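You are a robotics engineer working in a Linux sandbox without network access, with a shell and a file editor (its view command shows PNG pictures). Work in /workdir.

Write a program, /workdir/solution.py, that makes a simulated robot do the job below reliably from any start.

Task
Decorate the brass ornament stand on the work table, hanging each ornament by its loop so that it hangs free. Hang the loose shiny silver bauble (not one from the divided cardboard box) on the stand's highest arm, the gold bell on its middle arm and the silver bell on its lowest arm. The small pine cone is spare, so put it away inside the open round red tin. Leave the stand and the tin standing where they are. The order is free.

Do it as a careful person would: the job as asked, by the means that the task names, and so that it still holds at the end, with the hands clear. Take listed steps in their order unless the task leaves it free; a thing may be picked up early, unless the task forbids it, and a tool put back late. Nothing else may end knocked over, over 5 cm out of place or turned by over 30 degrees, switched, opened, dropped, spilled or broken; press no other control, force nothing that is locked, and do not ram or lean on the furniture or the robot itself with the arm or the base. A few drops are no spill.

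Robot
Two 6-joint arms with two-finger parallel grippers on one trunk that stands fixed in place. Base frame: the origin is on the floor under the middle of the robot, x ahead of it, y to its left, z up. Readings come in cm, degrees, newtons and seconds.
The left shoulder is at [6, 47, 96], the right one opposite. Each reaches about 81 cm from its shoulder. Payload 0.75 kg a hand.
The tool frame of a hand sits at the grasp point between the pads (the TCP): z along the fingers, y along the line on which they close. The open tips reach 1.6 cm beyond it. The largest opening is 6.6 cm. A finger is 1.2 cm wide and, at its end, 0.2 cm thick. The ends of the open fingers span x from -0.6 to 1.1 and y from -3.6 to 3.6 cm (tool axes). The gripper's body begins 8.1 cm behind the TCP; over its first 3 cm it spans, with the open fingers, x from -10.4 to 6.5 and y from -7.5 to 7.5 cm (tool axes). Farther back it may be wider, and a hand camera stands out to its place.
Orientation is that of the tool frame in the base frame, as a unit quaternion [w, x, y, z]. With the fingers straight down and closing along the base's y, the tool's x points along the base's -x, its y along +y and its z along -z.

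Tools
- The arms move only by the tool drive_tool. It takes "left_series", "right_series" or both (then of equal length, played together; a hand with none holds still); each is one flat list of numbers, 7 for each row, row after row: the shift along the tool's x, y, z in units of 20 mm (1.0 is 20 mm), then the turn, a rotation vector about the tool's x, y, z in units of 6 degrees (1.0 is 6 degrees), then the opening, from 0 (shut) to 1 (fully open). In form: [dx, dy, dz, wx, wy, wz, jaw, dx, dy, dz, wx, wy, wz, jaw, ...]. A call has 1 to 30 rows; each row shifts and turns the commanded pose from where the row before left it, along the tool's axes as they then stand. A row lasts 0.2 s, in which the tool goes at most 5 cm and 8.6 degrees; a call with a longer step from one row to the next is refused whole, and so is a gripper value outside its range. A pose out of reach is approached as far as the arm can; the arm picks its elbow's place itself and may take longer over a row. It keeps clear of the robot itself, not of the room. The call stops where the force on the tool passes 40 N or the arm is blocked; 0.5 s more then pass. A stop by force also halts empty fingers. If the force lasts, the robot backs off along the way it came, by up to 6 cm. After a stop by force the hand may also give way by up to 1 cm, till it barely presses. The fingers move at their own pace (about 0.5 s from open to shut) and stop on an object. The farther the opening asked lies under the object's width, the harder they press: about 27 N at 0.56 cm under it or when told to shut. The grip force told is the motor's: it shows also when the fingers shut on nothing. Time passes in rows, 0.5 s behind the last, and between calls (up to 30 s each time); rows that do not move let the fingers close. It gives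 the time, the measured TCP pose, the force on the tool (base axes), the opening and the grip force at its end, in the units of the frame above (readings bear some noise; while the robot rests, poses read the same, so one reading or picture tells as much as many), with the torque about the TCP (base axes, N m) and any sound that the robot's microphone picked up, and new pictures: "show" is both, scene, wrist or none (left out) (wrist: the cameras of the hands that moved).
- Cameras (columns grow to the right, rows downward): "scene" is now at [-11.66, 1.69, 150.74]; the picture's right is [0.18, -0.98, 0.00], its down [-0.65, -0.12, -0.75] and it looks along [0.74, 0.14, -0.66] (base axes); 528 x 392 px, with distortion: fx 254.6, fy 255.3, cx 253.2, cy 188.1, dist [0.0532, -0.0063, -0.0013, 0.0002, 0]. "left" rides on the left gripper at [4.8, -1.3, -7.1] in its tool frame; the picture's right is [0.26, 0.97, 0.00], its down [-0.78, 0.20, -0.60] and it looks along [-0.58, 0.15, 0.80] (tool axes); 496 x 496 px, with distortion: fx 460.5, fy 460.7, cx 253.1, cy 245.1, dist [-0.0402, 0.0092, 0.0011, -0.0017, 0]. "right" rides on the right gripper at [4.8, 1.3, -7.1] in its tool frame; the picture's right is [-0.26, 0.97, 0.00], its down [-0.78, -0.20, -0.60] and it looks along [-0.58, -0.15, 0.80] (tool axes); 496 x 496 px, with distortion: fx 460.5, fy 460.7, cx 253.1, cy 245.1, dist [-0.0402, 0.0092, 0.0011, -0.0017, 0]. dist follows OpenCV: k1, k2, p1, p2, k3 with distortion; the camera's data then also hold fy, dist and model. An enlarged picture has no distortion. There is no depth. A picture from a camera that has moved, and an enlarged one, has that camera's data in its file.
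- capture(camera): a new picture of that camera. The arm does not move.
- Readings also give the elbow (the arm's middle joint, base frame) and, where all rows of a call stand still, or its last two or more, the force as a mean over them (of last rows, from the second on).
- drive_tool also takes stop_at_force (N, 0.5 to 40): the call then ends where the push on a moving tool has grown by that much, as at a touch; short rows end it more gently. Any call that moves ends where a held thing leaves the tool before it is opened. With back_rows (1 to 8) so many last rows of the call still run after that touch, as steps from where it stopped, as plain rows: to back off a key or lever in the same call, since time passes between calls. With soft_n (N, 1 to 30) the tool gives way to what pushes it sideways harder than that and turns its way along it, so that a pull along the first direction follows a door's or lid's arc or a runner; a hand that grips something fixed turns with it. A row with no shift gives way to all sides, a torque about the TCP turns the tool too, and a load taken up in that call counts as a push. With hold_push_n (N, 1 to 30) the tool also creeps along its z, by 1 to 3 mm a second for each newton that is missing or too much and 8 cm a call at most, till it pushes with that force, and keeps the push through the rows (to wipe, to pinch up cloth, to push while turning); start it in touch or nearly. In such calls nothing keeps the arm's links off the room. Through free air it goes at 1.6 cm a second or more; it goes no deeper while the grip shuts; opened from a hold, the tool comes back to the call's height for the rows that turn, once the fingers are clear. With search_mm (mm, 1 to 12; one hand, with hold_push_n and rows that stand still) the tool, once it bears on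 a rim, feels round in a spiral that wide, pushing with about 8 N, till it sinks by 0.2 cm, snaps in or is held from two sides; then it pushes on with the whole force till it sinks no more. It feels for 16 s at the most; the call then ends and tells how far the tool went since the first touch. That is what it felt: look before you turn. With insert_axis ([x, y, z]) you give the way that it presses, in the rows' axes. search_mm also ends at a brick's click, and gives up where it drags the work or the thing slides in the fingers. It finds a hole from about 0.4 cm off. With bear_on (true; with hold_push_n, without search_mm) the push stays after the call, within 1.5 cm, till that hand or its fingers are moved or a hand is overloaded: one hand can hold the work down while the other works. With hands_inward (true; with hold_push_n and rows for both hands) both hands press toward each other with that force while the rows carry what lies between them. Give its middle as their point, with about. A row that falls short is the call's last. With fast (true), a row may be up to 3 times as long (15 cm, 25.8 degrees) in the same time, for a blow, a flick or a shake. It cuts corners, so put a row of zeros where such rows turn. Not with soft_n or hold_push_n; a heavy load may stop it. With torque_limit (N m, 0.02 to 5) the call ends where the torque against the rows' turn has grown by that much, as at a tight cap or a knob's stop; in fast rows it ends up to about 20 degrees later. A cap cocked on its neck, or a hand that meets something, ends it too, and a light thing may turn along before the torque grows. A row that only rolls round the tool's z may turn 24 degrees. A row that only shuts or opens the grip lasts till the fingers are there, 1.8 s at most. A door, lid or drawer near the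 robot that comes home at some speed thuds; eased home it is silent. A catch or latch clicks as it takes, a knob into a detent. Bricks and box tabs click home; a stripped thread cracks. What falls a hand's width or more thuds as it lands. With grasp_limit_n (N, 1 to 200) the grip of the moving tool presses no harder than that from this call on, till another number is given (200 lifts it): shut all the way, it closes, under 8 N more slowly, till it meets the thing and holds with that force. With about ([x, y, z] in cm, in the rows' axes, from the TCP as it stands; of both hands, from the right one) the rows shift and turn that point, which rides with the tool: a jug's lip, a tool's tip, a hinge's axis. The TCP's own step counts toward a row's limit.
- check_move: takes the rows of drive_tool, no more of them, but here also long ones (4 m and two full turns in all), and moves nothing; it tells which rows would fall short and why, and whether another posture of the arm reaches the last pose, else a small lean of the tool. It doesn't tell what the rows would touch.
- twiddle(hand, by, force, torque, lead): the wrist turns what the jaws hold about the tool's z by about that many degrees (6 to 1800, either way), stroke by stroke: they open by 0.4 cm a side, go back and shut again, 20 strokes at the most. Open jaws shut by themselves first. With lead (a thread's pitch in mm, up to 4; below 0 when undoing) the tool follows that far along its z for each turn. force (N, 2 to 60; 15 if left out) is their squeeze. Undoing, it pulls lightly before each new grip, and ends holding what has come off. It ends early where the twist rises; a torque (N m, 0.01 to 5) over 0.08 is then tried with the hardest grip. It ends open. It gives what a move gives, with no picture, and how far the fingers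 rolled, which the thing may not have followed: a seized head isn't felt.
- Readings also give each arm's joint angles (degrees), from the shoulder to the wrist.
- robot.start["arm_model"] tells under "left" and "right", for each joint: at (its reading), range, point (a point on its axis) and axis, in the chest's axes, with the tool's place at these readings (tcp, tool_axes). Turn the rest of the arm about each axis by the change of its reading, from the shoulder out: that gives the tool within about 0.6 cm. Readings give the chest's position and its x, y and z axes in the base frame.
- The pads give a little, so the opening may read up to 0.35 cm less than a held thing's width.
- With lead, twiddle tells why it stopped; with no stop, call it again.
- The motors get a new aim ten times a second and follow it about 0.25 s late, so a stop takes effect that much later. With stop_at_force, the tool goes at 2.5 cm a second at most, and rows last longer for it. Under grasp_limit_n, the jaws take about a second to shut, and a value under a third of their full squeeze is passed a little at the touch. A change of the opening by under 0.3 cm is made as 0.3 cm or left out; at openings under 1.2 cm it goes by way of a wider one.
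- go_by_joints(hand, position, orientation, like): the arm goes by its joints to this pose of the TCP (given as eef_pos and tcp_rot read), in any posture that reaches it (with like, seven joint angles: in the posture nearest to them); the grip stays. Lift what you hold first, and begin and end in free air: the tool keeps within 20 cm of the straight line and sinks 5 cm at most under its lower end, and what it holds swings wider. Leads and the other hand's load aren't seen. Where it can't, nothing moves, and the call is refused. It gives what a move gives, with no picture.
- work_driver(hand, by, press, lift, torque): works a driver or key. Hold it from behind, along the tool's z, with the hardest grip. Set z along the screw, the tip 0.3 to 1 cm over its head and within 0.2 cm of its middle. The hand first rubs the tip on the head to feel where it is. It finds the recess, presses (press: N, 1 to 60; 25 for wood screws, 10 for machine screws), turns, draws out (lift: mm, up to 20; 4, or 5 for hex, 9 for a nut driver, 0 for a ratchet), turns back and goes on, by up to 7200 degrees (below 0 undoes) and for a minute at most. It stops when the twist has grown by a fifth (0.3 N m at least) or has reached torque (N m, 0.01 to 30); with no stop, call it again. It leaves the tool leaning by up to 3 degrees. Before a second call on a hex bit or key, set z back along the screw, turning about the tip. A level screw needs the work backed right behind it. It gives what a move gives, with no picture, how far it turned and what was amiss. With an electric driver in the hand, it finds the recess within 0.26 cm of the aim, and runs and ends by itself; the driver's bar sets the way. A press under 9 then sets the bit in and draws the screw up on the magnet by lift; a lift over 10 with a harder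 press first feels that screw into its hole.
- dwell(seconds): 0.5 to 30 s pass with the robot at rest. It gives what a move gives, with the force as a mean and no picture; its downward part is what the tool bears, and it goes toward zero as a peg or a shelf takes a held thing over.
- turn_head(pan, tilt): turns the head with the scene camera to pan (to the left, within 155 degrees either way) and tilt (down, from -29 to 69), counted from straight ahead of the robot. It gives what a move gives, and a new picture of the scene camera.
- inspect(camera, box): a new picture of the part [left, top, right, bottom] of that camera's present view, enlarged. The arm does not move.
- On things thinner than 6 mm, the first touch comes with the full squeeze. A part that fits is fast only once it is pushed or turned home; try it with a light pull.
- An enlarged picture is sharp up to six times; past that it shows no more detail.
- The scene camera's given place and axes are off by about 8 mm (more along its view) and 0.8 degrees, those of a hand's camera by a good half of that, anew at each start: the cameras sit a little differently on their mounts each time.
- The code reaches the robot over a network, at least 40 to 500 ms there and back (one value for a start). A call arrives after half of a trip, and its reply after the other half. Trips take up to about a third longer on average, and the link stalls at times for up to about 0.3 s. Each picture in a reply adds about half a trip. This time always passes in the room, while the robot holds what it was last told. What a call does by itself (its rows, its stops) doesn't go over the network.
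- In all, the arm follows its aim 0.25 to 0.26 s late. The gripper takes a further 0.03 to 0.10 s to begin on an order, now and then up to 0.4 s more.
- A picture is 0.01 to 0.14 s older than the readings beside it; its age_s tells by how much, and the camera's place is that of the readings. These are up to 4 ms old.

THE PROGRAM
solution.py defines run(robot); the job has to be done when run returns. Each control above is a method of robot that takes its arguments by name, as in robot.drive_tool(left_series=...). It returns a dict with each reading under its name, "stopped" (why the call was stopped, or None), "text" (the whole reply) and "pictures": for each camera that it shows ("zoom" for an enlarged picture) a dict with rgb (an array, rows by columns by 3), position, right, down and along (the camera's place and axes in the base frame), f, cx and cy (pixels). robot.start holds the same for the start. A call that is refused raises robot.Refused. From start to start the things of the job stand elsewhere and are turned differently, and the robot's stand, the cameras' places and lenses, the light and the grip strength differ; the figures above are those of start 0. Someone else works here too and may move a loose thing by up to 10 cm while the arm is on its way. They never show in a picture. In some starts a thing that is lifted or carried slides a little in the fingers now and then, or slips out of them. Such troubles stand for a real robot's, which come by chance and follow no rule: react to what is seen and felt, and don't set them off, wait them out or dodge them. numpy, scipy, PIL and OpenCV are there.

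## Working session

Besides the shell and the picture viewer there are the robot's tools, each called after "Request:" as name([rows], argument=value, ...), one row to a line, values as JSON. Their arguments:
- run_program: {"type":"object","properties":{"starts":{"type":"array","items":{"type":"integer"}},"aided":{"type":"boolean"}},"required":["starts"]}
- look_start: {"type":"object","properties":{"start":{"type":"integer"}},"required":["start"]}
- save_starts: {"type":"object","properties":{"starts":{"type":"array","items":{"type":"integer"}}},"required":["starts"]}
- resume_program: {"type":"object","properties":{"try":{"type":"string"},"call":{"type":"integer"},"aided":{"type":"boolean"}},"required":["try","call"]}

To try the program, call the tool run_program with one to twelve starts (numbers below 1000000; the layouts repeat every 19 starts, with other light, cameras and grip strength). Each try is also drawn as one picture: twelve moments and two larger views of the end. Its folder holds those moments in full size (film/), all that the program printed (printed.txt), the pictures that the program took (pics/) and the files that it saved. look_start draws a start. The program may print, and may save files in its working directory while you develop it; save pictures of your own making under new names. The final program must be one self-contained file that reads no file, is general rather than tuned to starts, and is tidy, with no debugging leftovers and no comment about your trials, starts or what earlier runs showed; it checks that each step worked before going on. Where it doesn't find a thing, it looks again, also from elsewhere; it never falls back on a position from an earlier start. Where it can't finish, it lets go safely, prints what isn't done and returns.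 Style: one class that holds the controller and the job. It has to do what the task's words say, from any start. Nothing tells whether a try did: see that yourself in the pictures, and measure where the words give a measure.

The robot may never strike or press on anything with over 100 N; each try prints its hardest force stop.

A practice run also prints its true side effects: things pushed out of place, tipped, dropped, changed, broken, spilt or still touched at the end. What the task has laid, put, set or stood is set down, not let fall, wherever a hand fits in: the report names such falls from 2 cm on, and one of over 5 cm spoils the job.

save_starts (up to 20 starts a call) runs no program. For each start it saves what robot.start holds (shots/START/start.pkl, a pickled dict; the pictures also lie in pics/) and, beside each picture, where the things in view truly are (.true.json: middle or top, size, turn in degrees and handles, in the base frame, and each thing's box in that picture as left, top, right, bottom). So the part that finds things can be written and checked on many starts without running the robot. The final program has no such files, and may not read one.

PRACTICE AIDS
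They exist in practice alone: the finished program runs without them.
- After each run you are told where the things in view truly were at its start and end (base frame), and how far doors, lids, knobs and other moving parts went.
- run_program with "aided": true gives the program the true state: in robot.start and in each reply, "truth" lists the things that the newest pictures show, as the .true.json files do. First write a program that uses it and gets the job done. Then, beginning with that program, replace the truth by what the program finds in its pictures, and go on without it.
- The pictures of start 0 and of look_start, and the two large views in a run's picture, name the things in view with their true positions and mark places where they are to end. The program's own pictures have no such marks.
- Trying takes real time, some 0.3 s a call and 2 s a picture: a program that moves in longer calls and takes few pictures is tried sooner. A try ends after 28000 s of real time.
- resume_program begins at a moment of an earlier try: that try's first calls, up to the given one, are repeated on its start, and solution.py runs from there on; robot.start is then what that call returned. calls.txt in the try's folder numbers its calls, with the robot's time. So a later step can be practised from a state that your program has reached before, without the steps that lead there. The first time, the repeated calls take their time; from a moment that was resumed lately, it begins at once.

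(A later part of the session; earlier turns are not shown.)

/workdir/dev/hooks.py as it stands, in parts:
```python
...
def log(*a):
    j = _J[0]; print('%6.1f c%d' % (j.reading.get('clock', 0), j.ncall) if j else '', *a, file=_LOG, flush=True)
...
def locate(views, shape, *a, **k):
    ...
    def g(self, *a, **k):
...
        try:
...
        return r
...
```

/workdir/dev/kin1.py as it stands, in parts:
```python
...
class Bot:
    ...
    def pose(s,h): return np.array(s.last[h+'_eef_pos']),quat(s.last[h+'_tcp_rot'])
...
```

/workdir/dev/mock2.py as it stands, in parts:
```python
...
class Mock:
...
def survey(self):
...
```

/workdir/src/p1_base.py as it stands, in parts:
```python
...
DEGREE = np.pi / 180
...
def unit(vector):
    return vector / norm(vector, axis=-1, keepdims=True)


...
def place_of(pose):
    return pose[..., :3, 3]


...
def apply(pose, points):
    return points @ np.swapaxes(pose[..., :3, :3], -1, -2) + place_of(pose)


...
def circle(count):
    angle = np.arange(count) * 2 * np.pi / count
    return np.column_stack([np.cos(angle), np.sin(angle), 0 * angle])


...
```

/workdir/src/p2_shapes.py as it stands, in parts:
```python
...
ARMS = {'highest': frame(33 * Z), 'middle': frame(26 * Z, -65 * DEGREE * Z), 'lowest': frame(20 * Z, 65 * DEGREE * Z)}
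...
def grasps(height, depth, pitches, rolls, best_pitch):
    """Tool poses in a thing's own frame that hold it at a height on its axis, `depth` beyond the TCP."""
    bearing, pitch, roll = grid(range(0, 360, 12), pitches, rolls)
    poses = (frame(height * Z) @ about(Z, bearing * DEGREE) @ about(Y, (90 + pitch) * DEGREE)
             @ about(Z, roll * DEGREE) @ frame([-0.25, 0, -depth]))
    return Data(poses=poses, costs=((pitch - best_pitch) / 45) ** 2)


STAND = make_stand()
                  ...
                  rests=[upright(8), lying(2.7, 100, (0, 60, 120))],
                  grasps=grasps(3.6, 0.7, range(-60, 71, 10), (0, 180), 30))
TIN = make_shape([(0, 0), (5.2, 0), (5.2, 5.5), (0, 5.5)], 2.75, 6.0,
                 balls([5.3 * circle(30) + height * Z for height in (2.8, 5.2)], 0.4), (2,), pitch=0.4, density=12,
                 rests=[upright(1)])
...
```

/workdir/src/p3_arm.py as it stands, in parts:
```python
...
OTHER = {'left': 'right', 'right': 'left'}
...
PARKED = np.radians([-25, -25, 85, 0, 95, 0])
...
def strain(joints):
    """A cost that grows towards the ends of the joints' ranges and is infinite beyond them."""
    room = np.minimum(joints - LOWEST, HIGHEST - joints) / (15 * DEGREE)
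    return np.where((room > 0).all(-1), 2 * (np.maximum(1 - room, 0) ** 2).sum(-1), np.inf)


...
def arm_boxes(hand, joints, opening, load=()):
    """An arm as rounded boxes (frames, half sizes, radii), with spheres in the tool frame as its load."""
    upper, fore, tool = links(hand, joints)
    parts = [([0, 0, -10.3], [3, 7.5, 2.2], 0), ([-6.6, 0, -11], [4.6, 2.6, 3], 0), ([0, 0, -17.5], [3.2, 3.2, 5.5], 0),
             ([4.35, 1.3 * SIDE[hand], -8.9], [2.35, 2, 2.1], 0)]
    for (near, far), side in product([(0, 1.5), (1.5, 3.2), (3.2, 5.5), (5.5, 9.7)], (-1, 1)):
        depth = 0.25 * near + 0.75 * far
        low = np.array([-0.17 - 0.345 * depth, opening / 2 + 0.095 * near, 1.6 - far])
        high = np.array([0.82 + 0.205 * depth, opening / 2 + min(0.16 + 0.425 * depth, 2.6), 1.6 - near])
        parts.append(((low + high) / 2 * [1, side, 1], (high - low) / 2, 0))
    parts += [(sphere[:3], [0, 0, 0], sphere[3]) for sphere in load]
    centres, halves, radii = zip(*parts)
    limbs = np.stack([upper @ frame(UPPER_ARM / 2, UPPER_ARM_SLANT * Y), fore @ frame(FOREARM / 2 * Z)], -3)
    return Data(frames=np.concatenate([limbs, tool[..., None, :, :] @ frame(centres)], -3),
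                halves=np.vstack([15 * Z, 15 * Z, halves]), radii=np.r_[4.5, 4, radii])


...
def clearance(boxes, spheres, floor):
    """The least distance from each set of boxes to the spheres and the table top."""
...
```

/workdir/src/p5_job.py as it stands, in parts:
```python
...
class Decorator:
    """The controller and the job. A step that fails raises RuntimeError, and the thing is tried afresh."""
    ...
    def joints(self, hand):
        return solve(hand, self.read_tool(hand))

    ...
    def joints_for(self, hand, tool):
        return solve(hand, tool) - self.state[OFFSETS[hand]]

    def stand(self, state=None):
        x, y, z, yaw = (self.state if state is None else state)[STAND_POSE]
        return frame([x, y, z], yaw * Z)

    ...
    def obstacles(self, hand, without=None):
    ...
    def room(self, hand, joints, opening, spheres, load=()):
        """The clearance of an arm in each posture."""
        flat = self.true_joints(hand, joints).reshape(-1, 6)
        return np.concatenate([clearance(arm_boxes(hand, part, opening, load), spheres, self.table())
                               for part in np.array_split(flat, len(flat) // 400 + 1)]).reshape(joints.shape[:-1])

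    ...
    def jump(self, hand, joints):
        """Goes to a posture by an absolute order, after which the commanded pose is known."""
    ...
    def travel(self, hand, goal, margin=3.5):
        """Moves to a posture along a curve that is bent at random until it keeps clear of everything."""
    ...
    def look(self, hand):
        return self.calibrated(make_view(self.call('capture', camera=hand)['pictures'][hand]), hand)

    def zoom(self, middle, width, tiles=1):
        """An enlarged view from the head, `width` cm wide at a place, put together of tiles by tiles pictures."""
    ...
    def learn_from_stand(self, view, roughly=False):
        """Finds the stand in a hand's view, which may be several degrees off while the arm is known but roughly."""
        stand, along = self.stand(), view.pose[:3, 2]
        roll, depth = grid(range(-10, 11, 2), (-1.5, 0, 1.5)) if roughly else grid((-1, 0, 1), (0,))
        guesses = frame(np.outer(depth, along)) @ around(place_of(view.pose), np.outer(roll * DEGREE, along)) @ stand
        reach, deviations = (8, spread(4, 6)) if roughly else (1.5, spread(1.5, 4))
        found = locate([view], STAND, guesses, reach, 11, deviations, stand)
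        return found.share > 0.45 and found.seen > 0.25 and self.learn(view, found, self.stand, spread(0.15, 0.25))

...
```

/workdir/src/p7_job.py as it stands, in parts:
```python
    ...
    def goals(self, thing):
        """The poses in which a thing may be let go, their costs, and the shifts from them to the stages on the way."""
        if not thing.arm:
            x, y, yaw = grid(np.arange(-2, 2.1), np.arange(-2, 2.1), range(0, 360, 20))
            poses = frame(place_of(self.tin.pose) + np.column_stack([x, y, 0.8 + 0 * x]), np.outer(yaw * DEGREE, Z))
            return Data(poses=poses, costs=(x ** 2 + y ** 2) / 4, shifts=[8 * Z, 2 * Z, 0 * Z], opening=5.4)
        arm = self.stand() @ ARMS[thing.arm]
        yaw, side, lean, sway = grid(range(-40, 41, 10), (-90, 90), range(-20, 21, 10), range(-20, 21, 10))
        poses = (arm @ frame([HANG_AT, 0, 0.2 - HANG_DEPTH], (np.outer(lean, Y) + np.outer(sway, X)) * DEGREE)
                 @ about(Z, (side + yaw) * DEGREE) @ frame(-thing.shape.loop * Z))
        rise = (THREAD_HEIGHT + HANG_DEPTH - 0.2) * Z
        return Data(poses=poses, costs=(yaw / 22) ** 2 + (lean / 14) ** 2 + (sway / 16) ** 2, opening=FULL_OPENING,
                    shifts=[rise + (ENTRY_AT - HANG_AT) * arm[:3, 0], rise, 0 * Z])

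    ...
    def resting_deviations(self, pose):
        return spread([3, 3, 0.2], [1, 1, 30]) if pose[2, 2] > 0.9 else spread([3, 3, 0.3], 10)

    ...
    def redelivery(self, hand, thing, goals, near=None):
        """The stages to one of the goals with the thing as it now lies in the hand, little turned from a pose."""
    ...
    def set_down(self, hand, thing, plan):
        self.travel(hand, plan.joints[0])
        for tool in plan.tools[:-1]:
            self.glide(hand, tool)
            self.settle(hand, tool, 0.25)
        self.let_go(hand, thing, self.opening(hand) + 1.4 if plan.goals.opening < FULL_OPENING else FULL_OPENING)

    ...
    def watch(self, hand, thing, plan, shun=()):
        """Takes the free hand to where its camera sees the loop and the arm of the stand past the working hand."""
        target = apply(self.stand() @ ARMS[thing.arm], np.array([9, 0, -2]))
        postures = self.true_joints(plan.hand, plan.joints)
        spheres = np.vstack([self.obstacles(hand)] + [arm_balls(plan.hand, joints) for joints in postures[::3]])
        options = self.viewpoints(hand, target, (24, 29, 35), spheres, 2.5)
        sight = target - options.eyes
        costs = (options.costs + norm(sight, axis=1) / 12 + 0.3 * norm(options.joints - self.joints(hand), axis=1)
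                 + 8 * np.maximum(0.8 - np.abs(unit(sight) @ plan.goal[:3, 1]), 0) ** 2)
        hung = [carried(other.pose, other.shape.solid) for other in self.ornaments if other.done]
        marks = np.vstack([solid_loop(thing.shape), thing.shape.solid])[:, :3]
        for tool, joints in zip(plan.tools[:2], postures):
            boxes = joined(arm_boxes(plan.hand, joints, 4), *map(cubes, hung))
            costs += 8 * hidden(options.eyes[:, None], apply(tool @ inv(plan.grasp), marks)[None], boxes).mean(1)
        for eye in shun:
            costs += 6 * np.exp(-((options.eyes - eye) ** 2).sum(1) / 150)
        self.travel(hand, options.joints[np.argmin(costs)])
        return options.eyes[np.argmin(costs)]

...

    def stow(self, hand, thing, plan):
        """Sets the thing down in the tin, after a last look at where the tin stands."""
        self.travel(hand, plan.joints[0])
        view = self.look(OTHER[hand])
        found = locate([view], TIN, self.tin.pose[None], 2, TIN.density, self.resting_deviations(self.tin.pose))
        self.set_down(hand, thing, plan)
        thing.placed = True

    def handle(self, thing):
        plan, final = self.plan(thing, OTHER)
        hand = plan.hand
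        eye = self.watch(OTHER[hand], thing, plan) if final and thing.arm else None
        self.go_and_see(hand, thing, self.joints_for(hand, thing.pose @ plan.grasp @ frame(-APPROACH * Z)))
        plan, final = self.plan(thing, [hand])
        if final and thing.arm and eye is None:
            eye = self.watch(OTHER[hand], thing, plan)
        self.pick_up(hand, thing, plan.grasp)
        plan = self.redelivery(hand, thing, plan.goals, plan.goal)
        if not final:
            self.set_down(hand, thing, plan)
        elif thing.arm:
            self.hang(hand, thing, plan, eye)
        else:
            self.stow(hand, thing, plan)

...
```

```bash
        b = before(self, *a, **k) if before else None
        try:
            r = f(self, *a, **k)
        except RuntimeError as e:
            log('  !!', name, e); raise
        if after: after(self, r, b, *a, **k)
        return r
    setattr(Decorator, name, g)
def _called(self, r, b, control, **k):
    self.ncall += 1
    if r.get('truth'): self.truth.update(true_poses(r['truth']))
    if r.get('stopped'): log('  STOPPED', control, r['stopped'], '|', r['text'][:300].replace('\n', ' '))
    r.pop('text', None)
_wrap('call', _called)
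def _followed(self, r, b, hand, path, pace):
    g = np.atleast_2d(path)[-1]; q = self.joints(hand)
    _REC.append(dict(kind='follow', hand=hand, start=b, goal=g, q=q, cmd=self.command[hand], rising=self.rising[hand].copy(), pace=pace))
    log('    follow', hand, pace, 'dq', np.degrees(g - b).round(1), 'err', np.degrees(q - g), 'tcp', place_of(self.tool(hand)) - place_of(self.tool(hand, g)), 'w %.2f' % self.opening(hand))
_wrap('follow', _followed, lambda self, hand, *a: self.joints(hand))
_wrap('learn', lambda self, r, b, view, found, *a: log('  learn', view.camera, r, 'offs', np.degrees(self.state[OFFSETS[view.camera]]) if view.camera in OTHER else '', 'mount', self.state[MOUNTS[view.camera]] * [1, 1, 1, 57.3, 57.3, 57.3], 'stand', self.state[STAND_POSE] * [1, 1, 1, 57.3]))
def _planned(self, r, b, thing, hands):
    p, final = r; t = thing.pose @ p.grasp; g = p.tools[-2]
    hp = lambda t: 'head %.0f pitch %.0f yz %.2f xz %.2f' % (np.degrees(np.arctan2(t[1, 2], t[0, 2])), -np.degrees(np.arcsin(t[2, 2])), t[2, 1], t[2, 0])
    log('plan', thing.name, p.hand, final, 'cost %.1f' % p.cost, '| pick', hp(t), '| goal', hp(g), 'tilt %.0f' % np.degrees(np.arccos(min(1, p.goal[2, 2]))), 'yaw %.0f' % np.degrees(np.arcsin((self.stand() @ ARMS[thing.arm])[:3, 0] @ p.goal[:3, 0])) if thing.arm else '', 'q', np.degrees(self.joints_for(p.hand, t)).round(), np.degrees(p.joints[-2]).round(), 'cpu %.1f' % (_tm.process_time() - b))
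_wrap('plan', _planned, lambda *a: _tm.process_time())
_wrap('set_jaw', lambda self, r, b, hand, o: log('  jaw', hand, o, '->', self.opening(hand), self.reading[hand + '_grip_force']))
_wrap('measure_grip', lambda self, r, b, hand, thing: log('  grip', r, 'change', difference(thing.grip, b, thing.shape.loop * Z) * [1, 1, 1, 57.3, 57.3, 57.3], 'loop in arm', apply(inv(self.stand() @ ARMS[thing.arm]) @ self.tool(hand) @ thing.grip, thing.shape.loop * Z)), lambda self, hand, thing: thing.grip)
_wrap('watch', lambda self, r, b, hand, *a: log('  watch', hand, r - place_of(self.stand())))
for _n in ('handle', 'pick_up', 'hang', 'stow', 'let_go', 'clear_away', 'calibrate', 'set_down', 'travel', 'glide'):
    _wrap(_n, None, (lambda n: lambda self, *a, **k: log(n, *[getattr(x, 'name', x) for x in a if isinstance(x, str) or hasattr(x, 'name')]) if n not in ('travel', 'glide') else None)(_n))
_init = Decorator.__init__
def _new_init(self, robot):
    self.ncall = 0; self.truth = true_poses(robot.start.get('truth') or []); _init(self, robot); _J[0] = self
Decorator.__init__ = _new_init
_run = run
def run(robot):
    def bite():
        print('WATCHDOG', flush=True); _pk.dump(_REC, open('rec.pkl', 'wb')); _os._exit(3)
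    t = _th.Timer(2400, bite); t.daemon = True; t.start()
    try:
        _run(robot)
    except Exception:
        log(_tb.format_exc()); print(_tb.format_exc()[-400:])
    finally:
        t.cancel(); _pk.dump(_REC, open('rec.pkl', 'wb')); log('end real %.0f cpu %.0f' % (_tm.time() - _T0, _tm.process_time()))
E
cat > dev/truthsurvey.py <<'E'


def _survey(self):
    view = self.zoom(np.array([55, 0, 84.]), 100, 2)
    _REC.append(dict(kind='survey', view=Data(**dict(vars(view), rgb=cv2.imencode('.png', view.rgb)[1])), truth=dict(self.truth), stand=self.stand()))
    T = self.truth
    if not self.stand_found:
        S = T['stand']; self.state[STAND_POSE] = [*place_of(S), spin_of(S)[2]]
        self.covariance[STAND_POSE, STAND_POSE] += np.diag([25, 25, 0, .1]); self.stand_found = True
        r = locate([view], STAND, S[None], 4, 11, spread(3, 3), S); self.learn(view, r, self.stand, spread(.03, .03))
    for t in self.things:
        if t.placed: t.done = True
        if t.name in T:
            t.pose = self.stand() @ inv(T['stand']) @ T[t.name]; log('truth', t.name, place_of(t.pose), t.pose[:3, 2])
Decorator.survey = _survey
E
cat > dev/build.sh <<'E'
#!/bin/bash
cd /workdir; cat src/p[1-7]*.py > solution.py; for f in "$@"; do cat dev/$f.py >> solution.py; done; python3 -m py_compile solution.py; wc -l solution.py
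E
chmod +x dev/build.sh; dev/build.sh hooks truthsurvey
cat > dev/mock2.py <<'E'
"""kinematic mock with a fake locate, to test logic and planning"""
import sys,pickle,json,time,os,numpy as np,runpy
from scipy.spatial.transform import Rotation as Rot
os.makedirs('/tmp/mock',exist_ok=True); os.chdir('/tmp/mock')
G={}; exec(compile(open('/workdir/solution.py').read(),'solution.py','exec'),G); D=G['Data']; frame=G['frame']; inv=np.linalg.inv
class Mock:
    class Refused(Exception): pass
    def __init__(s,n):
        s.start=pickle.load(open(f'/workdir/shots/{n}/start.pkl','rb')); s.truth=json.load(open(f'/workdir/shots/{n}/pics/000_scene.true.json'))['things']
        L=json.load(open('/workdir/dev/layouts.json'))[str(n)]; s.start['truth']=L
        s.T={h:frame(s.start[h+'_eef_pos'],Rot.from_quat(np.roll(s.start[h+'_tcp_rot'],-1)).as_rotvec()) for h in('left','right')}; s.w=dict(left=6.6,right=6.6); s.n=s.t=s.pics=0
    def reply(s):
        r=dict(s.start); r.pop('truth'); r['pictures']=dict(r['pictures'],zoom=r['pictures']['scene']); s.n+=1; r['clock']=s.t
        for h,T in s.T.items():
            r[h+'_eef_pos']=list(T[:3,3]); r[h+'_tcp_rot']=list(np.roll(Rot.from_matrix(T[:3,:3]).as_quat(),1)); r[h+'_gripper_width']=s.w[h]
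        return r
    def go_by_joints(s,hand,position,orientation,like): s.T[hand]=frame(position,Rot.from_quat(np.roll(orientation,-1)).as_rotvec()); s.t+=3; return s.reply()
    def drive_tool(s,**k):
        for h in s.T:
            if h+'_series' in k:
                a=np.array(k[h+'_series']).reshape(-1,7); assert 1<=len(a)<=30; s.t+=len(a)*.2+.7
                for r in a:
                    assert np.linalg.norm(r[:3])<=2.5 and np.linalg.norm(r[3:6])*6<=8.6 and 0<=r[6]<=1,r
                    s.T[h]=s.T[h]@frame(r[:3]*2,np.radians(r[3:6]*6))
                j=G['_J'][0]; near=min((t for t in j.ornaments if t.pose is not None),key=lambda t:np.linalg.norm(t.pose[:3,3]-s.T[h][:3,3]),default=None)
                if a[-1,6]>0: s.w[h]=a[-1,6]*6.6
                elif not j.held[h]: s.w[h]=np.mean(near.shape.widths)
        return s.reply()
    def inspect(s,**k): s.pics+=1; return s.reply()
    capture=inspect
    def __getattr__(s,n): return lambda **k: s.reply()
def fake(views,shape,guesses,reach,density,dev,expected=None,tries=4):
    pose=guesses[0] if expected is None else expected
    pts=G['apply'](pose,G['outline'](shape,G['apply'](inv(pose),views[0].pose[:3,3]))[0]); seen=G['in_sight'](views[0],pts).mean()
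    G['log']('  seen %.2f'%seen,sys._getframe(1).f_code.co_name,len(views))
    return D(pose=pose,covariance=np.eye(6)*1e-4,shape=shape,share=.8,wire_share=.8,seen=seen if views[0].camera!='scene' else 1,score=.8)
G['locate']=fake
def survey(self):
    T=self.truth
    if not self.stand_found:
        S=T['stand']; self.state[G['STAND_POSE']]=[*S[:3,3],G['spin_of'](S)[2]]; self.stand_found=True
        for t in self.things: t.pose=T[t.name]
    for t in self.things:
        if t.placed: t.done=True
G['Decorator'].survey=survey
if __name__=='__main__':
    for n in sys.argv[1:]:
        m=Mock(int(n)); t=time.time(); G['log']('=====',n); G['run'](m); print('mock',n,'calls',m.n,'pics',m.pics,'sim s',round(m.t),'cpu',round(time.time()-t,1),[t.name for t in G['_J'][0].ornaments if not t.done],flush=True)
E
python3 - <<'E'
import json,glob
out={}
for s in range(19):
    T={}
    for c in('left','right','scene'):
        try: T.update({t['name']:t for t in json.load(open(f'/workdir/shots/{s}/pics/000_{c}.true.json'))['things']})
        except Exception as e: print(e)
    out[s]=list(T.values()); assert len(T)>=6
json.dump(out,open('/workdir/dev/layouts.json','w'))
E
timeout 300 python3 dev/mock2.py 8; grep -v follow /tmp/mock/log.txt | cut -c1-230 | grep -v learn | head -80
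```

```text
1200 solution.py
  ~~~~~~~~~~~~~~^^^^^^
  File "solution.py", line 1143, in g
    r = f(self, *a, **k)
  File "solution.py", line 785, in calibrate
    options = self.viewpoints(hand, apply(self.stand(), 19 * Z), (38, 44), self.obstacles(hand), 5)
  File "solution.py", line 778, in viewpoints
    raise RuntimeError(f'the {hand} hand has no place to look from')
RuntimeError: the left hand has no place to look from

mock 8 calls 3 pics 0 sim s 6 cpu 0.1 ['gold bell', 'silver bauble', 'silver bell', 'pine cone']
 ===== 8
   6.0 c3 calibrate left
   6.0 c3   !! calibrate the left hand has no place to look from
   6.0 c3 Traceback (most recent call last):
  File "solution.py", line 1181, in run
    _run(robot)
    ~~~~^^^^^^^
  File "solution.py", line 1095, in run
    job.work()
    ~~~~~~~~^^
  File "solution.py", line 1078, in work
    self.calibrate(hand)
    ~~~~~~~~~~~~~~^^^^^^
  File "solution.py", line 1143, in g
    r = f(self, *a, **k)
  File "solution.py", line 785, in calibrate
    options = self.viewpoints(hand, apply(self.stand(), 19 * Z), (38, 44), self.obstacles(hand), 5)
  File "solution.py", line 778, in viewpoints
    raise RuntimeError(f'the {hand} hand has no place to look from')
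RuntimeError: the left hand has no place to look from

   6.0 c3 end real 0 cpu 1
```

```bash
cd /workdir; sed -i 's|upper @ frame(UPPER_ARM / 2, UPPER_ARM_SLANT \* Y)|upper @ frame(0.75 * UPPER_ARM, UPPER_ARM_SLANT * Y)|; s|np.vstack(\[15 \* Z, 15 \* Z, halves\])|np.vstack([7.5 * Z, 15 * Z, halves])|' src/p3_arm.py; dev/build.sh hooks truthsurvey; timeout 300 python3 dev/mock2.py 8; grep -v follow /tmp/mock/log.txt | cut -c1-230 | grep -v learn | head -90
```

```text
1200 solution.py
s)
                                                       ~~~~~~^^^^^^^^^^^^^^^^^^^^^^^^^^^^^^^^^^^^^^^^^
  File "solution.py", line 261, in hidden
    crossings = np.array([-halves - start, halves - start]) / (end - start + 1e-9)
                ~~~~~~~~~~~~~~~~~~~~~~~~~~~~~~~~~~~~~~~~~~~~^~~~~~~~~~~~~~~~~~~~~~
ValueError: operands could not be broadcast together with shapes (2,28,3) (261,28,3) 

mock 8 calls 5 pics 1 sim s 10 cpu 0.1 ['gold bell', 'silver bauble', 'silver bell', 'pine cone']
 ===== 8
   6.0 c3 calibrate left
  10.1 c5 Traceback (most recent call last):
  File "solution.py", line 1181, in run
    _run(robot)
    ~~~~^^^^^^^
  File "solution.py", line 1095, in run
    job.work()
    ~~~~~~~~^^
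  File "solution.py", line 1078, in work
    self.calibrate(hand)
    ~~~~~~~~~~~~~~^^^^^^
  File "solution.py", line 1143, in g
    r = f(self, *a, **k)
  File "solution.py", line 793, in calibrate
              ~~~~~~~~~~~~~~~~~~~~~^^^^^^^^^^^^^^^^^^^^^^^^^^^^^^^^^^^^^^^^^^^
    found = locate([view], STAND, guesses, reach, 11, deviations, stand)
  File "/workdir/dev/mock2.py", line 34, in fake
    pts=G['apply'](pose,G['outline'](shape,G['apply'](inv(pose),views[0].pose[:3,3]))[0]); seen=G['in_sight'](views[0],pts).mean()
                                                                                                ~~~~~~~~~~~~~^^^^^^^^^^^^^^
  File "solution.py", line 311, in in_sight
    return inside if view.boxes is None else inside & ~hidden(place_of(view.pose), points, view.boxes)
                                                       ~~~~~~^^^^^^^^^^^^^^^^^^^^^^^^^^^^^^^^^^^^^^^^^
  File "solution.py", line 261, in hidden
    crossings = np.array([-halves - start, halves - start]) / (end - start + 1e-9)
                ~~~~~~~~~~~~~~~~~~~~~~~~~~~~~~~~~~~~~~~~~~~~^~~~~~~~~~~~~~~~~~~~~~
ValueError: operands could not be broadcast together with shapes (2,28,3) (261,28,3) 

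  10.1 c5 end real 0 cpu 1
```

```bash
cd /workdir; python3 - <<'E'
s=open('src/p3_arm.py').read()
s=s.replace("""    crossings = np.array([-halves - start, halves - start]) / (end - start + 1e-9)
    enter, leave = crossings.min(0).max(-1), crossings.max(0).min(-1)
""","""    low, high = ((side * halves - start) / (end - start + 1e-9) for side in (-1, 1))
    enter, leave = np.minimum(low, high).max(-1), np.maximum(low, high).min(-1)
""")
open('src/p3_arm.py','w').write(s)
E
dev/build.sh hooks truthsurvey; timeout 300 python3 dev/mock2.py 8 | tail -5; grep -v follow /tmp/mock/log.txt | cut -c1-230 | grep -v learn | head -90
```

```text
1200 solution.py
pine cone: no grasp leads to its place
pine cone: no grasp leads to its place
pine cone: no grasp leads to its place
pine cone: no grasp leads to its place
mock 8 calls 97 pics 26 sim s 256 cpu 21.6 ['pine cone']
 ===== 8
   6.0 c3 calibrate left
  28.2 c10 calibrate right
  51.9 c18 handle gold bell
  51.9 c18 plan gold bell left True cost 2.4 | pick head 3 pitch 38 yz 0.00 xz -0.79 | goal head -81 pitch 29 yz -0.09 xz -0.87 tilt 10 yaw 10 q [ 30.  49.  79. -81.  26. 102.] [ 18.  52.  42.  60.  65. -74.] cpu 0.4
  60.3 c20   watch right [  3.08 -15.54  24.  ]
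  66.4 c22   seen 1.00 look_again 1
  66.4 c22 plan gold bell left True cost 2.4 | pick head 3 pitch 38 yz 0.00 xz -0.79 | goal head -81 pitch 29 yz -0.09 xz -0.87 tilt 10 yaw 10 q [ 30.  49.  79. -81.  26. 102.] [ 18.  52.  42.  60.  65. -74.] cpu 0.4
  66.4 c22 pick_up left gold bell
  68.5 c24   seen 0.75 look_again 1
  75.2 c27   jaw left 0 -> 3.8 0.1
  77.9 c28 hang left gold bell
  87.1 c31   grip False change [ 0.  0.  0.  0.  0. -0.] loop in arm [14.8  -0.01  0.44]
  92.4 c32   watch right [-12.08 -17.79  41.5 ]
  92.4 c34   seen 0.91 measure_grip 2
  92.4 c34   grip True change [ 0.  0. -0.  0. -0. -0.] loop in arm [14.8  -0.01  0.44]
  95.4 c38   seen 0.91 measure_grip 2
  95.4 c38   grip True change [-0.  0.  0. -0.  0.  0.] loop in arm [13.3 -0.   0.4]
 100.4 c42   seen 0.90 measure_grip 2
 100.4 c42   grip True change [-0. -0.  0.  0. -0.  0.] loop in arm [7.3  0.03 0.74]
 102.9 c43 let_go left gold bell
 104.8 c44   jaw left 6.6 -> 6.6 0.1
 108.1 c45 clear_away
 120.7 c47 handle silver bauble
 120.7 c47 plan silver bauble left True cost 6.5 | pick head 2 pitch 40 yz -0.03 xz -0.76 | goal head -82 pitch -42 yz 0.67 xz -0.31 tilt 10 yaw 10 q [ 21.  64.  48. -42.  27.  57.] [ 24.  56.  74. 141.  98. 155.] cpu 0.4
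 128.5 c49   watch right [-28.57   2.45  39.21]
 134.4 c51   seen 1.00 look_again 1
 134.4 c51 plan silver bauble left True cost 6.5 | pick head 2 pitch 40 yz -0.03 xz -0.76 | goal head -82 pitch -42 yz 0.67 xz -0.31 tilt 10 yaw 10 q [ 21.  64.  48. -42.  27.  57.] [ 24.  56.  74. 141.  98. 155.] cpu 0.4
 134.4 c51 pick_up left silver bauble
 136.7 c53   seen 0.85 look_again 1
 144.2 c56   jaw left 0 -> 5.75 0.1
 146.9 c57 hang left silver bauble
 165.4 c62   seen 0.90 measure_grip 2
 165.4 c62   grip True change [ 0. -0.  0.  0.  0. -0.] loop in arm [14.76 -0.02  0.16]
 166.9 c64   seen 0.90 measure_grip 1
 166.9 c64   grip True change [-0.  0. -0. -0. -0.  0.] loop in arm [13.32  0.01  0.29]
 172.5 c67   seen 0.88 measure_grip 1
 172.5 c67   grip True change [ 0.  0. -0.  0.  0. -0.] loop in arm [7.31 0.01 0.52]
 175.0 c68 let_go left silver bauble
 176.9 c69   jaw left 6.6 -> 6.6 0.1
 180.2 c70 clear_away
 199.0 c74 handle silver bell
 199.0 c74 plan silver bell left True cost 3.0 | pick head 3 pitch 30 yz 0.00 xz -0.87 | goal head -2 pitch 30 yz 0.00 xz -0.87 tilt 0 yaw 20 q [ 65.  56.  71. -76.  56. 116.] [ 55.  45.  69. -70.  47.  95.] cpu 0.8
 207.0 c76   watch right [ -4.54 -25.29  26.21]
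 213.7 c78   seen 1.00 look_again 1
 213.7 c78 plan silver bell left True cost 3.0 | pick head 3 pitch 30 yz 0.00 xz -0.87 | goal head -2 pitch 30 yz 0.00 xz -0.87 tilt 0 yaw 20 q [ 65.  56.  71. -76.  56. 116.] [ 55.  45.  69. -70.  47.  95.] cpu 0.4
 213.7 c78 pick_up left silver bell
 216.2 c80   seen 0.73 look_again 1
 222.9 c83   jaw left 0 -> 3.8 0.1
 225.6 c84 hang left silver bell
 227.5 c86   seen 0.78 measure_grip 1
 227.5 c86   grip True change [ 0.  0.  0. -0. -0. -0.] loop in arm [14.8   0.01  0.45]
 229.0 c88   seen 0.84 measure_grip 1
 229.0 c88   grip True change [-0.  0. -0. -0.  0. -0.] loop in arm [13.3   0.03  0.42]
 234.0 c91   seen 0.84 measure_grip 1
 234.0 c91   grip True change [-0. -0.  0. -0. -0. -0.] loop in arm [7.3  0.   0.45]
 236.5 c92 let_go left silver bell
 238.4 c93   jaw left 6.6 -> 6.6 0.1
 241.7 c94 clear_away
 256.4 c97 handle pine cone
 256.4 c97   !! plan no grasp leads to its place
 256.4 c97   !! handle no grasp leads to its place
 256.4 c97 clear_away
 256.4 c97 handle pine cone
 256.4 c97   !! plan no grasp leads to its place
 256.4 c97   !! handle no grasp leads to its place
 256.4 c97 clear_away
 256.4 c97 handle pine cone
 256.4 c97   !! plan no grasp leads to its place
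 256.4 c97   !! handle no grasp leads to its place
 256.4 c97 clear_away
 256.4 c97 handle pine cone
 256.4 c97   !! plan no grasp leads to its place
 256.4 c97   !! handle no grasp leads to its place
 256.4 c97 clear_away
 256.4 c97 end real 22 cpu 22
```

```bash
cd /workdir; cat > dev/u2.py <<'E'
import sys; sys.path.insert(0,'/workdir/dev')
from mock2 import *
globals().update({k:v for k,v in G.items() if k not in('run',)})
m=Mock(int(sys.argv[1])); j=Decorator(m)
for h in OTHER: j.jump(h,PARKED)
j.survey(); t=j.things[4]; g=j.goals(t); sp=j.obstacles('right',t)
for pitch in (30,40,50,60,70,80):
  for h,dep in((3.6,.7),(4.2,.9)):
    gr=grasps(h,dep,[pitch],(0,180),0).poses
    tools=(g.poses[::3]@gr[:,None]).reshape(-1,4,4); q=j.joints_for('right',tools); ok=np.isfinite(strain(q))
    if not ok.any(): print(pitch,'unreachable'); continue
    for op in(4.4,5.4):
        r=j.room('right',q[ok],op,sp); b=np.argmax(r); bx=arm_boxes('right',q[ok][b],op); per=[clearance(Data(frames=bx.frames[i:i+1],halves=bx.halves[i:i+1],radii=bx.radii[i:i+1]),sp,76) for i in range(14)]
        print(pitch,h,op,ok.sum(),r.max().round(2),np.round(per,1),tools[ok][b][:3,3]-j.tin.pose[:3,3])
E
timeout 200 python3 dev/u2.py 8
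```

```text
30 3.6 4.4 2310 -0.4 [13.9 10.9  5.1  5.9  8.1  2.5 -0.2  2.2 -0.4  0.4  0.4 -0.4  2.3  1.1] [-2.48 -2.    4.97]
30 3.6 5.4 2310 -0.35 [13.4 10.6  2.3  5.1  6.2  1.2  2.4 -0.2  2.9 -0.3  0.7  0.1 -0.4  1. ] [-2.15  1.54  4.97]
30 4.2 4.4 2352 -0.06 [13.4 10.4  2.1  5.8  5.9  0.7  0.7  0.6  1.2  1.   0.3  0.1  0.  -0.1] [0.67 1.43 5.67]
30 4.2 5.4 2352 -0.16 [14.3 11.6  4.   6.   7.9  2.7 -0.2  3.6  0.1  1.8  0.9  0.2  2.4 -0. ] [ 1.56 -2.49  5.67]
40 3.6 4.4 2046 0.11 [13.4 10.4  2.4  6.3  5.8  0.4  0.3  0.5  0.3  0.4  0.3  0.6  0.2  0.1] [1.75 1.72 5.04]
40 3.6 5.4 2046 -0.09 [14.1 12.3  3.9  6.1  7.8  2.6 -0.1  3.2  0.   2.   0.6  0.4  2.2 -0. ] [ 1.75 -2.28  5.04]
40 4.2 4.4 2112 0.42 [12.9 11.5  3.3  6.9  7.   1.6  0.8  0.8  1.2  1.1  0.5  0.4  0.8  0.7] [1.47 0.   5.77]
40 4.2 5.4 2112 0.12 [11.8 11.2  3.4  6.9  7.   1.6  0.8  0.2  1.1  0.3  0.4  0.1  0.8  0.7] [1.48 0.11 5.77]
50 3.6 4.4 2430 0.41 [12.4 11.9  3.8  7.2  7.3  1.8  1.   1.   0.7  0.7  0.4  0.4  0.8  0.8] [1.74 0.   5.1 ]
50 3.6 5.4 2430 -0.09 [12.4 11.9  3.8  7.2  7.3  1.8  0.7  0.7  0.3  0.3 -0.1 -0.1  0.8  0.8] [1.74 0.   5.1 ]
50 4.2 4.4 2466 0.68 [12.6 12.6  4.6  7.9  8.   2.5  0.8  0.8  1.1  1.1  0.7  0.7  1.6  1.6] [1.61 0.   5.85]
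50 4.2 5.4 2466 0.38 [12.6 12.6  4.6  7.9  8.   2.5  0.4  0.4  0.7  0.7  0.4  0.4  1.6  1.6] [1.61 0.   5.85]
60 3.6 4.4 1962 0.48 [12.2 13.2  5.   7.8  8.6  3.1  1.4  1.5  0.7  0.8  0.5  0.5  1.6  1.6] [0.91 0.9  5.13]
60 3.6 5.4 1962 0.22 [12.2 13.2  5.   7.8  8.6  3.1  1.   1.1  0.3  0.4  0.2  0.2  1.6  1.6] [0.91 0.9  5.13]
60 4.2 4.4 2046 0.97 [12.4 14.   5.8  8.6  9.4  3.8  1.1  1.3  1.2  1.3  1.   1.   2.4  2.4] [0.84 0.83 5.9 ]
60 4.2 5.4 2046 0.78 [12.  14.   5.8  8.5  9.5  4.   1.1  1.   0.8  0.8  0.8  0.8  2.4  2.4] [0.77 0.   5.9 ]
70 3.6 4.4 714 0.45 [11.7 14.5  6.3  8.  10.1  4.9  1.7  1.4  0.8  0.5  0.5  0.5  2.4  2.4] [-1.   -0.    5.14]
70 3.6 5.4 714 0.24 [11.3 14.3  6.   5.7  9.8  6.7  1.5  1.5  0.6  0.6  0.3  0.2  2.   2. ] [-0.46 -0.1   4.97]
70 4.2 4.4 792 1.13 [11.3 15.2  6.9  8.9 10.7  5.3  1.9  1.9  1.1  1.2  1.3  1.2  3.1  3.1] [-0.06 -0.04  5.93]
70 4.2 5.4 792 0.66 [11.3 15.2  6.9  8.9 10.7  5.3  1.4  1.4  0.7  0.7  1.3  1.2  3.1  3.1] [-0.06 -0.04  5.93]
80 unreachable
80 unreachable
```

```bash
cd /workdir; python3 - <<'E'
import re
s=open('src/p2_shapes.py').read()
s=s.replace("grasps(3.6, 0.7, range(-60, 71, 10), (0, 180), 30)","grasps(3.9, 0.7, range(-60, 71, 10), (0, 180), 40)").replace("[5.3 * circle(30) + height * Z for height in (2.8, 5.2)], 0.4)","[5.7 * circle(30) + height * Z for height in (2.8, 5.0)], 0.5)")
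open('src/p2_shapes.py','w').write(s)
s=open('src/p7_job.py').read()
s=s.replace("0.8 + 0 * x","1.1 + 0 * x").replace("opening=5.4)","opening=5.2)").replace("np.arange(-2, 2.1), np.arange(-2, 2.1), range(0, 360, 20)","np.linspace(-1.6, 1.6, 5), np.linspace(-1.6, 1.6, 5), range(0, 360, 20)")
a=s.index("    def stow("); b=s.index("    def handle(")
s=s[:a]+'''    def stow(self, hand, thing, plan):
        """Sets the thing down in the tin, once a look from above it shows that the tin has stayed where it was."""
        for _ in range(3):
            self.travel(hand, plan.joints[0])
            before = self.tin.pose
            views = [self.zoom(apply(before, TIN.middle), 44), self.look(hand)]
            found = locate(views[:1], TIN, before[None], 11, TIN.density, self.resting_deviations(before))
            found = locate(views, TIN, found.pose[None], 0.5, TIN.density, self.resting_deviations(before))
            if found.share < 0.4 or found.seen < 0.15:
                break
            self.tin.pose = found.pose
            plan = self.redelivery(hand, thing, self.goals(thing), plan.goal)
            if norm(place_of(found.pose) - place_of(before)) < 1.5:
                self.set_down(hand, thing, plan)
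                thing.placed = True
                return
        raise RuntimeError('the tin is not where it was')

'''+s[b:]
s=s.replace("""        target = apply(self.stand() @ ARMS[thing.arm], np.array([9, 0, -2]))""","""        target = apply(self.stand() @ ARMS[thing.arm], np.array([8, 0, -2]))""")
s=s.replace("(24, 29, 35), spheres, 2.5)","(27, 32, 38), spheres, 2.5)")
s=s.replace("""        costs = (options.costs + norm(sight, axis=1) / 12 + 0.3 * norm(options.joints - self.joints(hand), axis=1)
                 + 8 * np.maximum(0.8 - np.abs(unit(sight) @ plan.goal[:3, 1]), 0) ** 2)
""","""        rods = unit(apply(self.stand(), STAND.wires[0][::3]) - options.eyes[:, None])
        costs = (options.costs + norm(sight, axis=1) / 10 + 0.3 * norm(options.joints - self.joints(hand), axis=1)
                 + 8 * np.maximum(0.8 - np.abs(unit(sight) @ plan.goal[:3, 1]), 0) ** 2
                 + 4 * (np.einsum('ijk,ik->ij', rods, unit(sight)) < np.cos(26 * DEGREE)).mean(1))
""")
open('src/p7_job.py','w').write(s)
s=open('src/p5_job.py').read()
s=s.replace("found.share > 0.45 and found.seen > 0.25","found.share > 0.45 and found.seen > 0.15")
open('src/p5_job.py','w').write(s)
E
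dev/build.sh hooks truthsurvey; timeout 560 python3 dev/mock2.py $(seq 0 18) | tail -40; grep -E "plan|!!|=====" /tmp/mock/log.txt | cut -c12-150 | uniq | awk 'NR%1==0' | head -70
```

```text
1212 solution.py
mock 0 calls 112 pics 28 sim s 301 cpu 10.7 []
mock 1 calls 114 pics 30 sim s 289 cpu 8.4 []
mock 2 calls 113 pics 30 sim s 291 cpu 8.7 []
mock 3 calls 108 pics 28 sim s 284 cpu 9.5 []
mock 4 calls 110 pics 30 sim s 282 cpu 9.6 []
mock 5 calls 109 pics 28 sim s 288 cpu 9.8 []
mock 6 calls 109 pics 28 sim s 273 cpu 9.5 []
mock 7 calls 114 pics 29 sim s 294 cpu 9.3 []
mock 8 calls 112 pics 30 sim s 288 cpu 7.9 []
mock 9 calls 109 pics 28 sim s 293 cpu 8.8 []
mock 10 calls 112 pics 29 sim s 288 cpu 7.3 []
mock 11 calls 113 pics 29 sim s 295 cpu 7.0 []
mock 12 calls 112 pics 30 sim s 290 cpu 8.4 []
mock 13 calls 109 pics 28 sim s 275 cpu 9.0 []
mock 14 calls 113 pics 30 sim s 292 cpu 7.1 []
mock 15 calls 110 pics 30 sim s 276 cpu 7.5 []
mock 16 calls 108 pics 28 sim s 284 cpu 8.5 []
mock 17 calls 113 pics 29 sim s 288 cpu 7.0 []
mock 18 calls 113 pics 29 sim s 287 cpu 7.2 []

plan gold bell left True cost 2.6 | pick head -84 pitch 38 yz 0.00 xz -0.79 | goal head -86 pitch 38 yz 0.00 xz -0.79 tilt 0 yaw 30 q [  17
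plan silver bauble left True cost 4.5 | pick head 5 pitch 48 yz -0.07 xz -0.67 | goal head -72 pitch -41 yz 0.60 xz -0.45 tilt 10 yaw 10 q 
plan silver bell left True cost 5.9 | pick head -105 pitch 30 yz 0.00 xz -0.87 | goal head 5 pitch 28 yz -0.17 xz -0.87 tilt 10 yaw 40 q [ 
plan pine cone right True cost 4.1 | pick head -22 pitch 60 yz 0.00 xz -0.50 | goal head 84 pitch 60 yz 0.00 xz -0.50 tilt 0  q [ 61.  32. 
 ===== 1
plan gold bell left True cost 10.0 | pick head -42 pitch 30 yz 0.00 xz -0.87 | goal head -43 pitch 26 yz -0.17 xz -0.88 tilt 10 yaw 29 q [ 
plan silver bauble left True cost 6.5 | pick head 2 pitch 40 yz -0.03 xz -0.76 | goal head -82 pitch -42 yz 0.67 xz -0.31 tilt 10 yaw 10 q 
plan silver bell left True cost 2.1 | pick head 3 pitch 38 yz 0.00 xz -0.79 | goal head -2 pitch 38 yz 0.00 xz -0.79 tilt 0 yaw 20 q [ 63. 
plan pine cone right True cost 6.0 | pick head 8 pitch 50 yz 0.00 xz -0.64 | goal head 28 pitch 50 yz 0.00 xz -0.64 tilt 0  q [ 52.  41.  8
 ===== 2
plan gold bell left True cost 4.8 | pick head -69 pitch 38 yz 0.00 xz -0.79 | goal head -78 pitch 30 yz -0.10 xz -0.86 tilt 10 yaw 29 q [ 1
plan silver bauble left True cost 6.5 | pick head 2 pitch 40 yz -0.03 xz -0.76 | goal head -82 pitch -42 yz 0.67 xz -0.31 tilt 10 yaw 10 q 
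plan silver bell left True cost 5.1 | pick head -26 pitch 38 yz 0.00 xz -0.79 | goal head -6 pitch 38 yz 0.00 xz -0.79 tilt 0 yaw -40 q [ 5
plan pine cone right True cost 3.8 | pick head -21 pitch 60 yz 0.00 xz -0.50 | goal head 84 pitch 60 yz 0.00 xz -0.50 tilt 0  q [ 55.  42. 
 ===== 3
plan gold bell left True cost 2.8 | pick head -81 pitch 38 yz 0.00 xz -0.79 | goal head -86 pitch 38 yz 0.00 xz -0.79 tilt 0 yaw 30 q [  21
plan silver bauble left True cost 4.5 | pick head 5 pitch 48 yz -0.07 xz -0.67 | goal head -72 pitch -41 yz 0.60 xz -0.45 tilt 10 yaw 10 q 
plan silver bell right True cost 1.3 | pick head -32 pitch 38 yz 0.00 xz -0.79 | goal head 14 pitch 38 yz 0.00 xz -0.79 tilt 0 yaw 0 q [ 67
plan pine cone right True cost 4.1 | pick head 105 pitch 60 yz 0.00 xz -0.50 | goal head 56 pitch 60 yz 0.00 xz -0.50 tilt 0  q [  32.   26
 ===== 4
plan gold bell left True cost 8.8 | pick head -50 pitch 30 yz 0.00 xz -0.87 | goal head -54 pitch 25 yz -0.15 xz -0.90 tilt 10 yaw -29 q [ 
plan silver bauble left True cost 5.2 | pick head 5 pitch 48 yz -0.07 xz -0.67 | goal head -72 pitch -41 yz 0.60 xz -0.45 tilt 10 yaw 10 q 
plan silver bell right True cost 6.1 | pick head -35 pitch 46 yz 0.00 xz -0.69 | goal head 46 pitch 51 yz -0.14 xz -0.61 tilt 10 yaw 30 q [
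plan pine cone right True cost 3.7 | pick head -33 pitch 60 yz 0.00 xz -0.50 | goal head 92 pitch 60 yz 0.00 xz -0.50 tilt 0  q [ 57.  38. 
 ===== 5
plan gold bell left True cost 2.8 | pick head -81 pitch 38 yz 0.00 xz -0.79 | goal head -86 pitch 38 yz 0.00 xz -0.79 tilt 0 yaw 30 q [  21
plan silver bauble left True cost 4.5 | pick head 5 pitch 48 yz -0.07 xz -0.67 | goal head -72 pitch -41 yz 0.60 xz -0.45 tilt 10 yaw 10 q 
plan silver bell left True cost 1.7 | pick head -40 pitch 30 yz 0.00 xz -0.87 | goal head 2 pitch 30 yz 0.00 xz -0.87 tilt 0 yaw 0 q [  66.
plan pine cone right True cost 4.2 | pick head 11 pitch 60 yz 0.00 xz -0.50 | goal head 64 pitch 60 yz 0.00 xz -0.50 tilt 0  q [ 58.  23. 1
 ===== 6
plan gold bell left True cost 2.5 | pick head -93 pitch 46 yz 0.00 xz -0.69 | goal head -88 pitch 46 yz 0.00 xz -0.69 tilt 0 yaw 20 q [ 26.
plan silver bauble left True cost 4.3 | pick head -4 pitch 60 yz 0.05 xz 0.51 | goal head -72 pitch -31 yz -0.69 xz 0.50 tilt 10 yaw 0 q [ 
plan silver bell right True cost 3.8 | pick head -9 pitch 38 yz 0.00 xz -0.79 | goal head -10 pitch 30 yz 0.10 xz -0.86 tilt 10 yaw 20 q [ 
plan pine cone right True cost 4.1 | pick head -49 pitch 60 yz 0.00 xz -0.50 | goal head -12 pitch 60 yz 0.00 xz -0.50 tilt 0  q [ 63.  28.
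 ===== 7
plan gold bell left True cost 4.8 | pick head -69 pitch 38 yz 0.00 xz -0.79 | goal head -78 pitch 30 yz -0.10 xz -0.86 tilt 10 yaw 29 q [ 1
plan silver bauble left True cost 6.5 | pick head 2 pitch 40 yz -0.03 xz -0.76 | goal head -82 pitch -42 yz 0.67 xz -0.31 tilt 10 yaw 10 q 
plan silver bell left True cost 1.4 | pick head -86 pitch 30 yz 0.00 xz -0.87 | goal head 4 pitch 30 yz 0.00 xz -0.87 tilt 0 yaw 10 q [  38
plan silver bell left True cost 1.6 | pick head -86 pitch 30 yz 0.00 xz -0.87 | goal head 4 pitch 30 yz 0.00 xz -0.87 tilt 0 yaw 10 q [  38
plan pine cone right True cost 3.8 | pick head -18 pitch 60 yz 0.00 xz -0.50 | goal head -8 pitch 60 yz 0.00 xz -0.50 tilt 0  q [ 57.  41. 
 ===== 8
plan gold bell left True cost 2.4 | pick head 3 pitch 38 yz 0.00 xz -0.79 | goal head -81 pitch 29 yz -0.09 xz -0.87 tilt 10 yaw 10 q [ 30.
plan silver bauble left True cost 6.5 | pick head 2 pitch 40 yz -0.03 xz -0.76 | goal head -82 pitch -42 yz 0.67 xz -0.31 tilt 10 yaw 10 q 
plan silver bell left True cost 3.0 | pick head 3 pitch 30 yz 0.00 xz -0.87 | goal head -2 pitch 30 yz 0.00 xz -0.87 tilt 0 yaw 20 q [ 65. 
plan pine cone right True cost 4.3 | pick head 97 pitch 60 yz 0.00 xz -0.50 | goal head 16 pitch 60 yz 0.00 xz -0.50 tilt 0  q [ 35.  48.  
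 ===== 9
plan gold bell left True cost 2.8 | pick head -81 pitch 38 yz 0.00 xz -0.79 | goal head -86 pitch 38 yz 0.00 xz -0.79 tilt 0 yaw 30 q [  21
plan silver bauble left True cost 4.5 | pick head 5 pitch 48 yz -0.07 xz -0.67 | goal head -72 pitch -41 yz 0.60 xz -0.45 tilt 10 yaw 10 q 
plan silver bell left True cost 1.5 | pick head -79 pitch 30 yz 0.00 xz -0.87 | goal head 2 pitch 30 yz 0.00 xz -0.87 tilt 0 yaw 0 q [  52.
plan pine cone right True cost 4.1 | pick head -36 pitch 60 yz 0.00 xz -0.50 | goal head -48 pitch 60 yz 0.00 xz -0.50 tilt 0  q [ 61.  33.
 ===== 10
plan gold bell left True cost 7.3 | pick head -66 pitch 46 yz 0.00 xz -0.69 | goal head -68 pitch 39 yz -0.13 xz -0.77 tilt 10 yaw 29 q [ 1
plan silver bauble left True cost 6.5 | pick head 2 pitch 40 yz -0.03 xz -0.76 | goal head -82 pitch -42 yz 0.67 xz -0.31 tilt 10 yaw 10 q 
plan silver bell right True cost 1.6 | pick head -3 pitch 46 yz 0.00 xz -0.69 | goal head 40 pitch 46 yz 0.00 xz -0.69 tilt 0 yaw 10 q [ 58
plan pine cone right True cost 2.8 | pick head -26 pitch 70 yz 0.00 xz -0.34 | goal head -8 pitch 70 yz 0.00 xz -0.34 tilt 0  q [ 45.  42. 
 ===== 11
plan gold bell left True cost 3.0 | pick head 7 pitch 38 yz 0.00 xz -0.79 | goal head -80 pitch 30 yz -0.10 xz -0.86 tilt 10 yaw -20 q [ 32
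plan silver bauble left True cost 6.5 | pick head 2 pitch 40 yz -0.03 xz -0.76 | goal head -82 pitch -42 yz 0.67 xz -0.31 tilt 10 yaw 10 q 
plan silver bell left True cost 3.3 | pick head -9 pitch 38 yz 0.00 xz -0.79 | goal head -4 pitch 38 yz 0.00 xz -0.79 tilt 0 yaw 30 q [ 61.
plan pine cone right True cost 2.9 | pick head 89 pitch 70 yz 0.00 xz -0.34 | goal head -36 pitch 70 yz 0.00 xz -0.34 tilt 0  q [ 40.  41. 
 ===== 12
plan gold bell left True cost 3.2 | pick head -81 pitch 38 yz 0.00 xz -0.79 | goal head -86 pitch 38 yz 0.00 xz -0.79 tilt 0 yaw 30 q [  16
plan silver bauble left True cost 5.2 | pick head 5 pitch 48 yz -0.07 xz -0.67 | goal head -72 pitch -41 yz 0.60 xz -0.45 tilt 10 yaw 10 q 
plan silver bell left True cost 1.1 | pick head -81 pitch 38 yz 0.00 xz -0.79 | goal head 2 pitch 38 yz 0.00 xz -0.79 tilt 0 yaw 0 q [  46.
plan pine cone right True cost 2.8 | pick head 78 pitch 70 yz 0.00 xz -0.34 | goal head -16 pitch 70 yz 0.00 xz -0.34 tilt 0  q [ 42.  30. 
 ===== 13
plan gold bell left True cost 2.5 | pick head -93 pitch 46 yz 0.00 xz -0.69 | goal head -88 pitch 46 yz 0.00 xz -0.69 tilt 0 yaw 20 q [ 26.
plan silver bauble left True cost 4.3 | pick head -4 pitch 60 yz 0.05 xz 0.51 | goal head -72 pitch -31 yz -0.69 xz 0.50 tilt 10 yaw 0 q [ 
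plan silver bell right True cost 2.1 | pick head 3 pitch 38 yz 0.00 xz -0.79 | goal head -2 pitch 38 yz 0.00 xz -0.79 tilt 0 yaw 20 q [ 70.
```

```bash
cd /workdir; python3 - <<'E'
import pickle,numpy as np
L=pickle.load(open('runs/006_start10/log.pkl','rb')); last=None
for i,l in enumerate(L):
    for o in l.get('truth') or []:
        if o['name']=='round tin' and o['centre']!=last: print(i,l['tag'],l.get('clock'),o['centre'],l.get('right_eef_pos')); last=o['centre']; li=i
        if o['name']=='round tin': print(i,end=' ')
print()
for l in L[li-14:li+1]: print(l['tag'],l.get('clock'),l.get('right_eef_pos'))
E
```

```text
0 start 0.0 [59.4, -23.8, 78.7] [30.1, -47.02, 115.83]
0 1 2 3 4 5 6 7 8 9 10 11 12 13 14 15 16 17 18 19 20 21 22 23 24 25 26 27 28 29 30 31 32 33 34 35 36 37 38 39 40 41 42 43 44 45 46 47 48 49 50 51 52 53 54 55 56 57 58 59 60 61 62 63 64 65 66 67 68 69 70 71 72 73 74 75 76 77 78 79 80 81 round tin right 132.2 [64.9, -26.5, 78.7] [57.71, -32.79, 84.88]
81 82 zoom right None [65.1, -26.6, 78.7] None
82 83 move right 133.8 [66.3, -27.2, 78.7] [56.75, -38.41, 95.97]
83 84 85 
silver bell ornament right 120.6 [38.86, -9.69, 91.2]
zoom right None None
silver bell ornament right 122.1 [40.37, -8.59, 84.82]
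zoom right None None
move right 123.8 [35.18, -12.16, 96.42]
pine cone ornament right 125.4 [42.08, -22.82, 90.95]
zoom right None None
pine cone ornament right 126.8 [43.1, -21.28, 85.84]
zoom right None None
move right 128.5 [39.48, -26.5, 96.81]
round tin right 130.5 [57.36, -34.32, 90.87]
zoom right None None
round tin right 132.2 [57.71, -32.79, 84.88]
zoom right None None
move right 133.8 [56.75, -38.41, 95.97]
```

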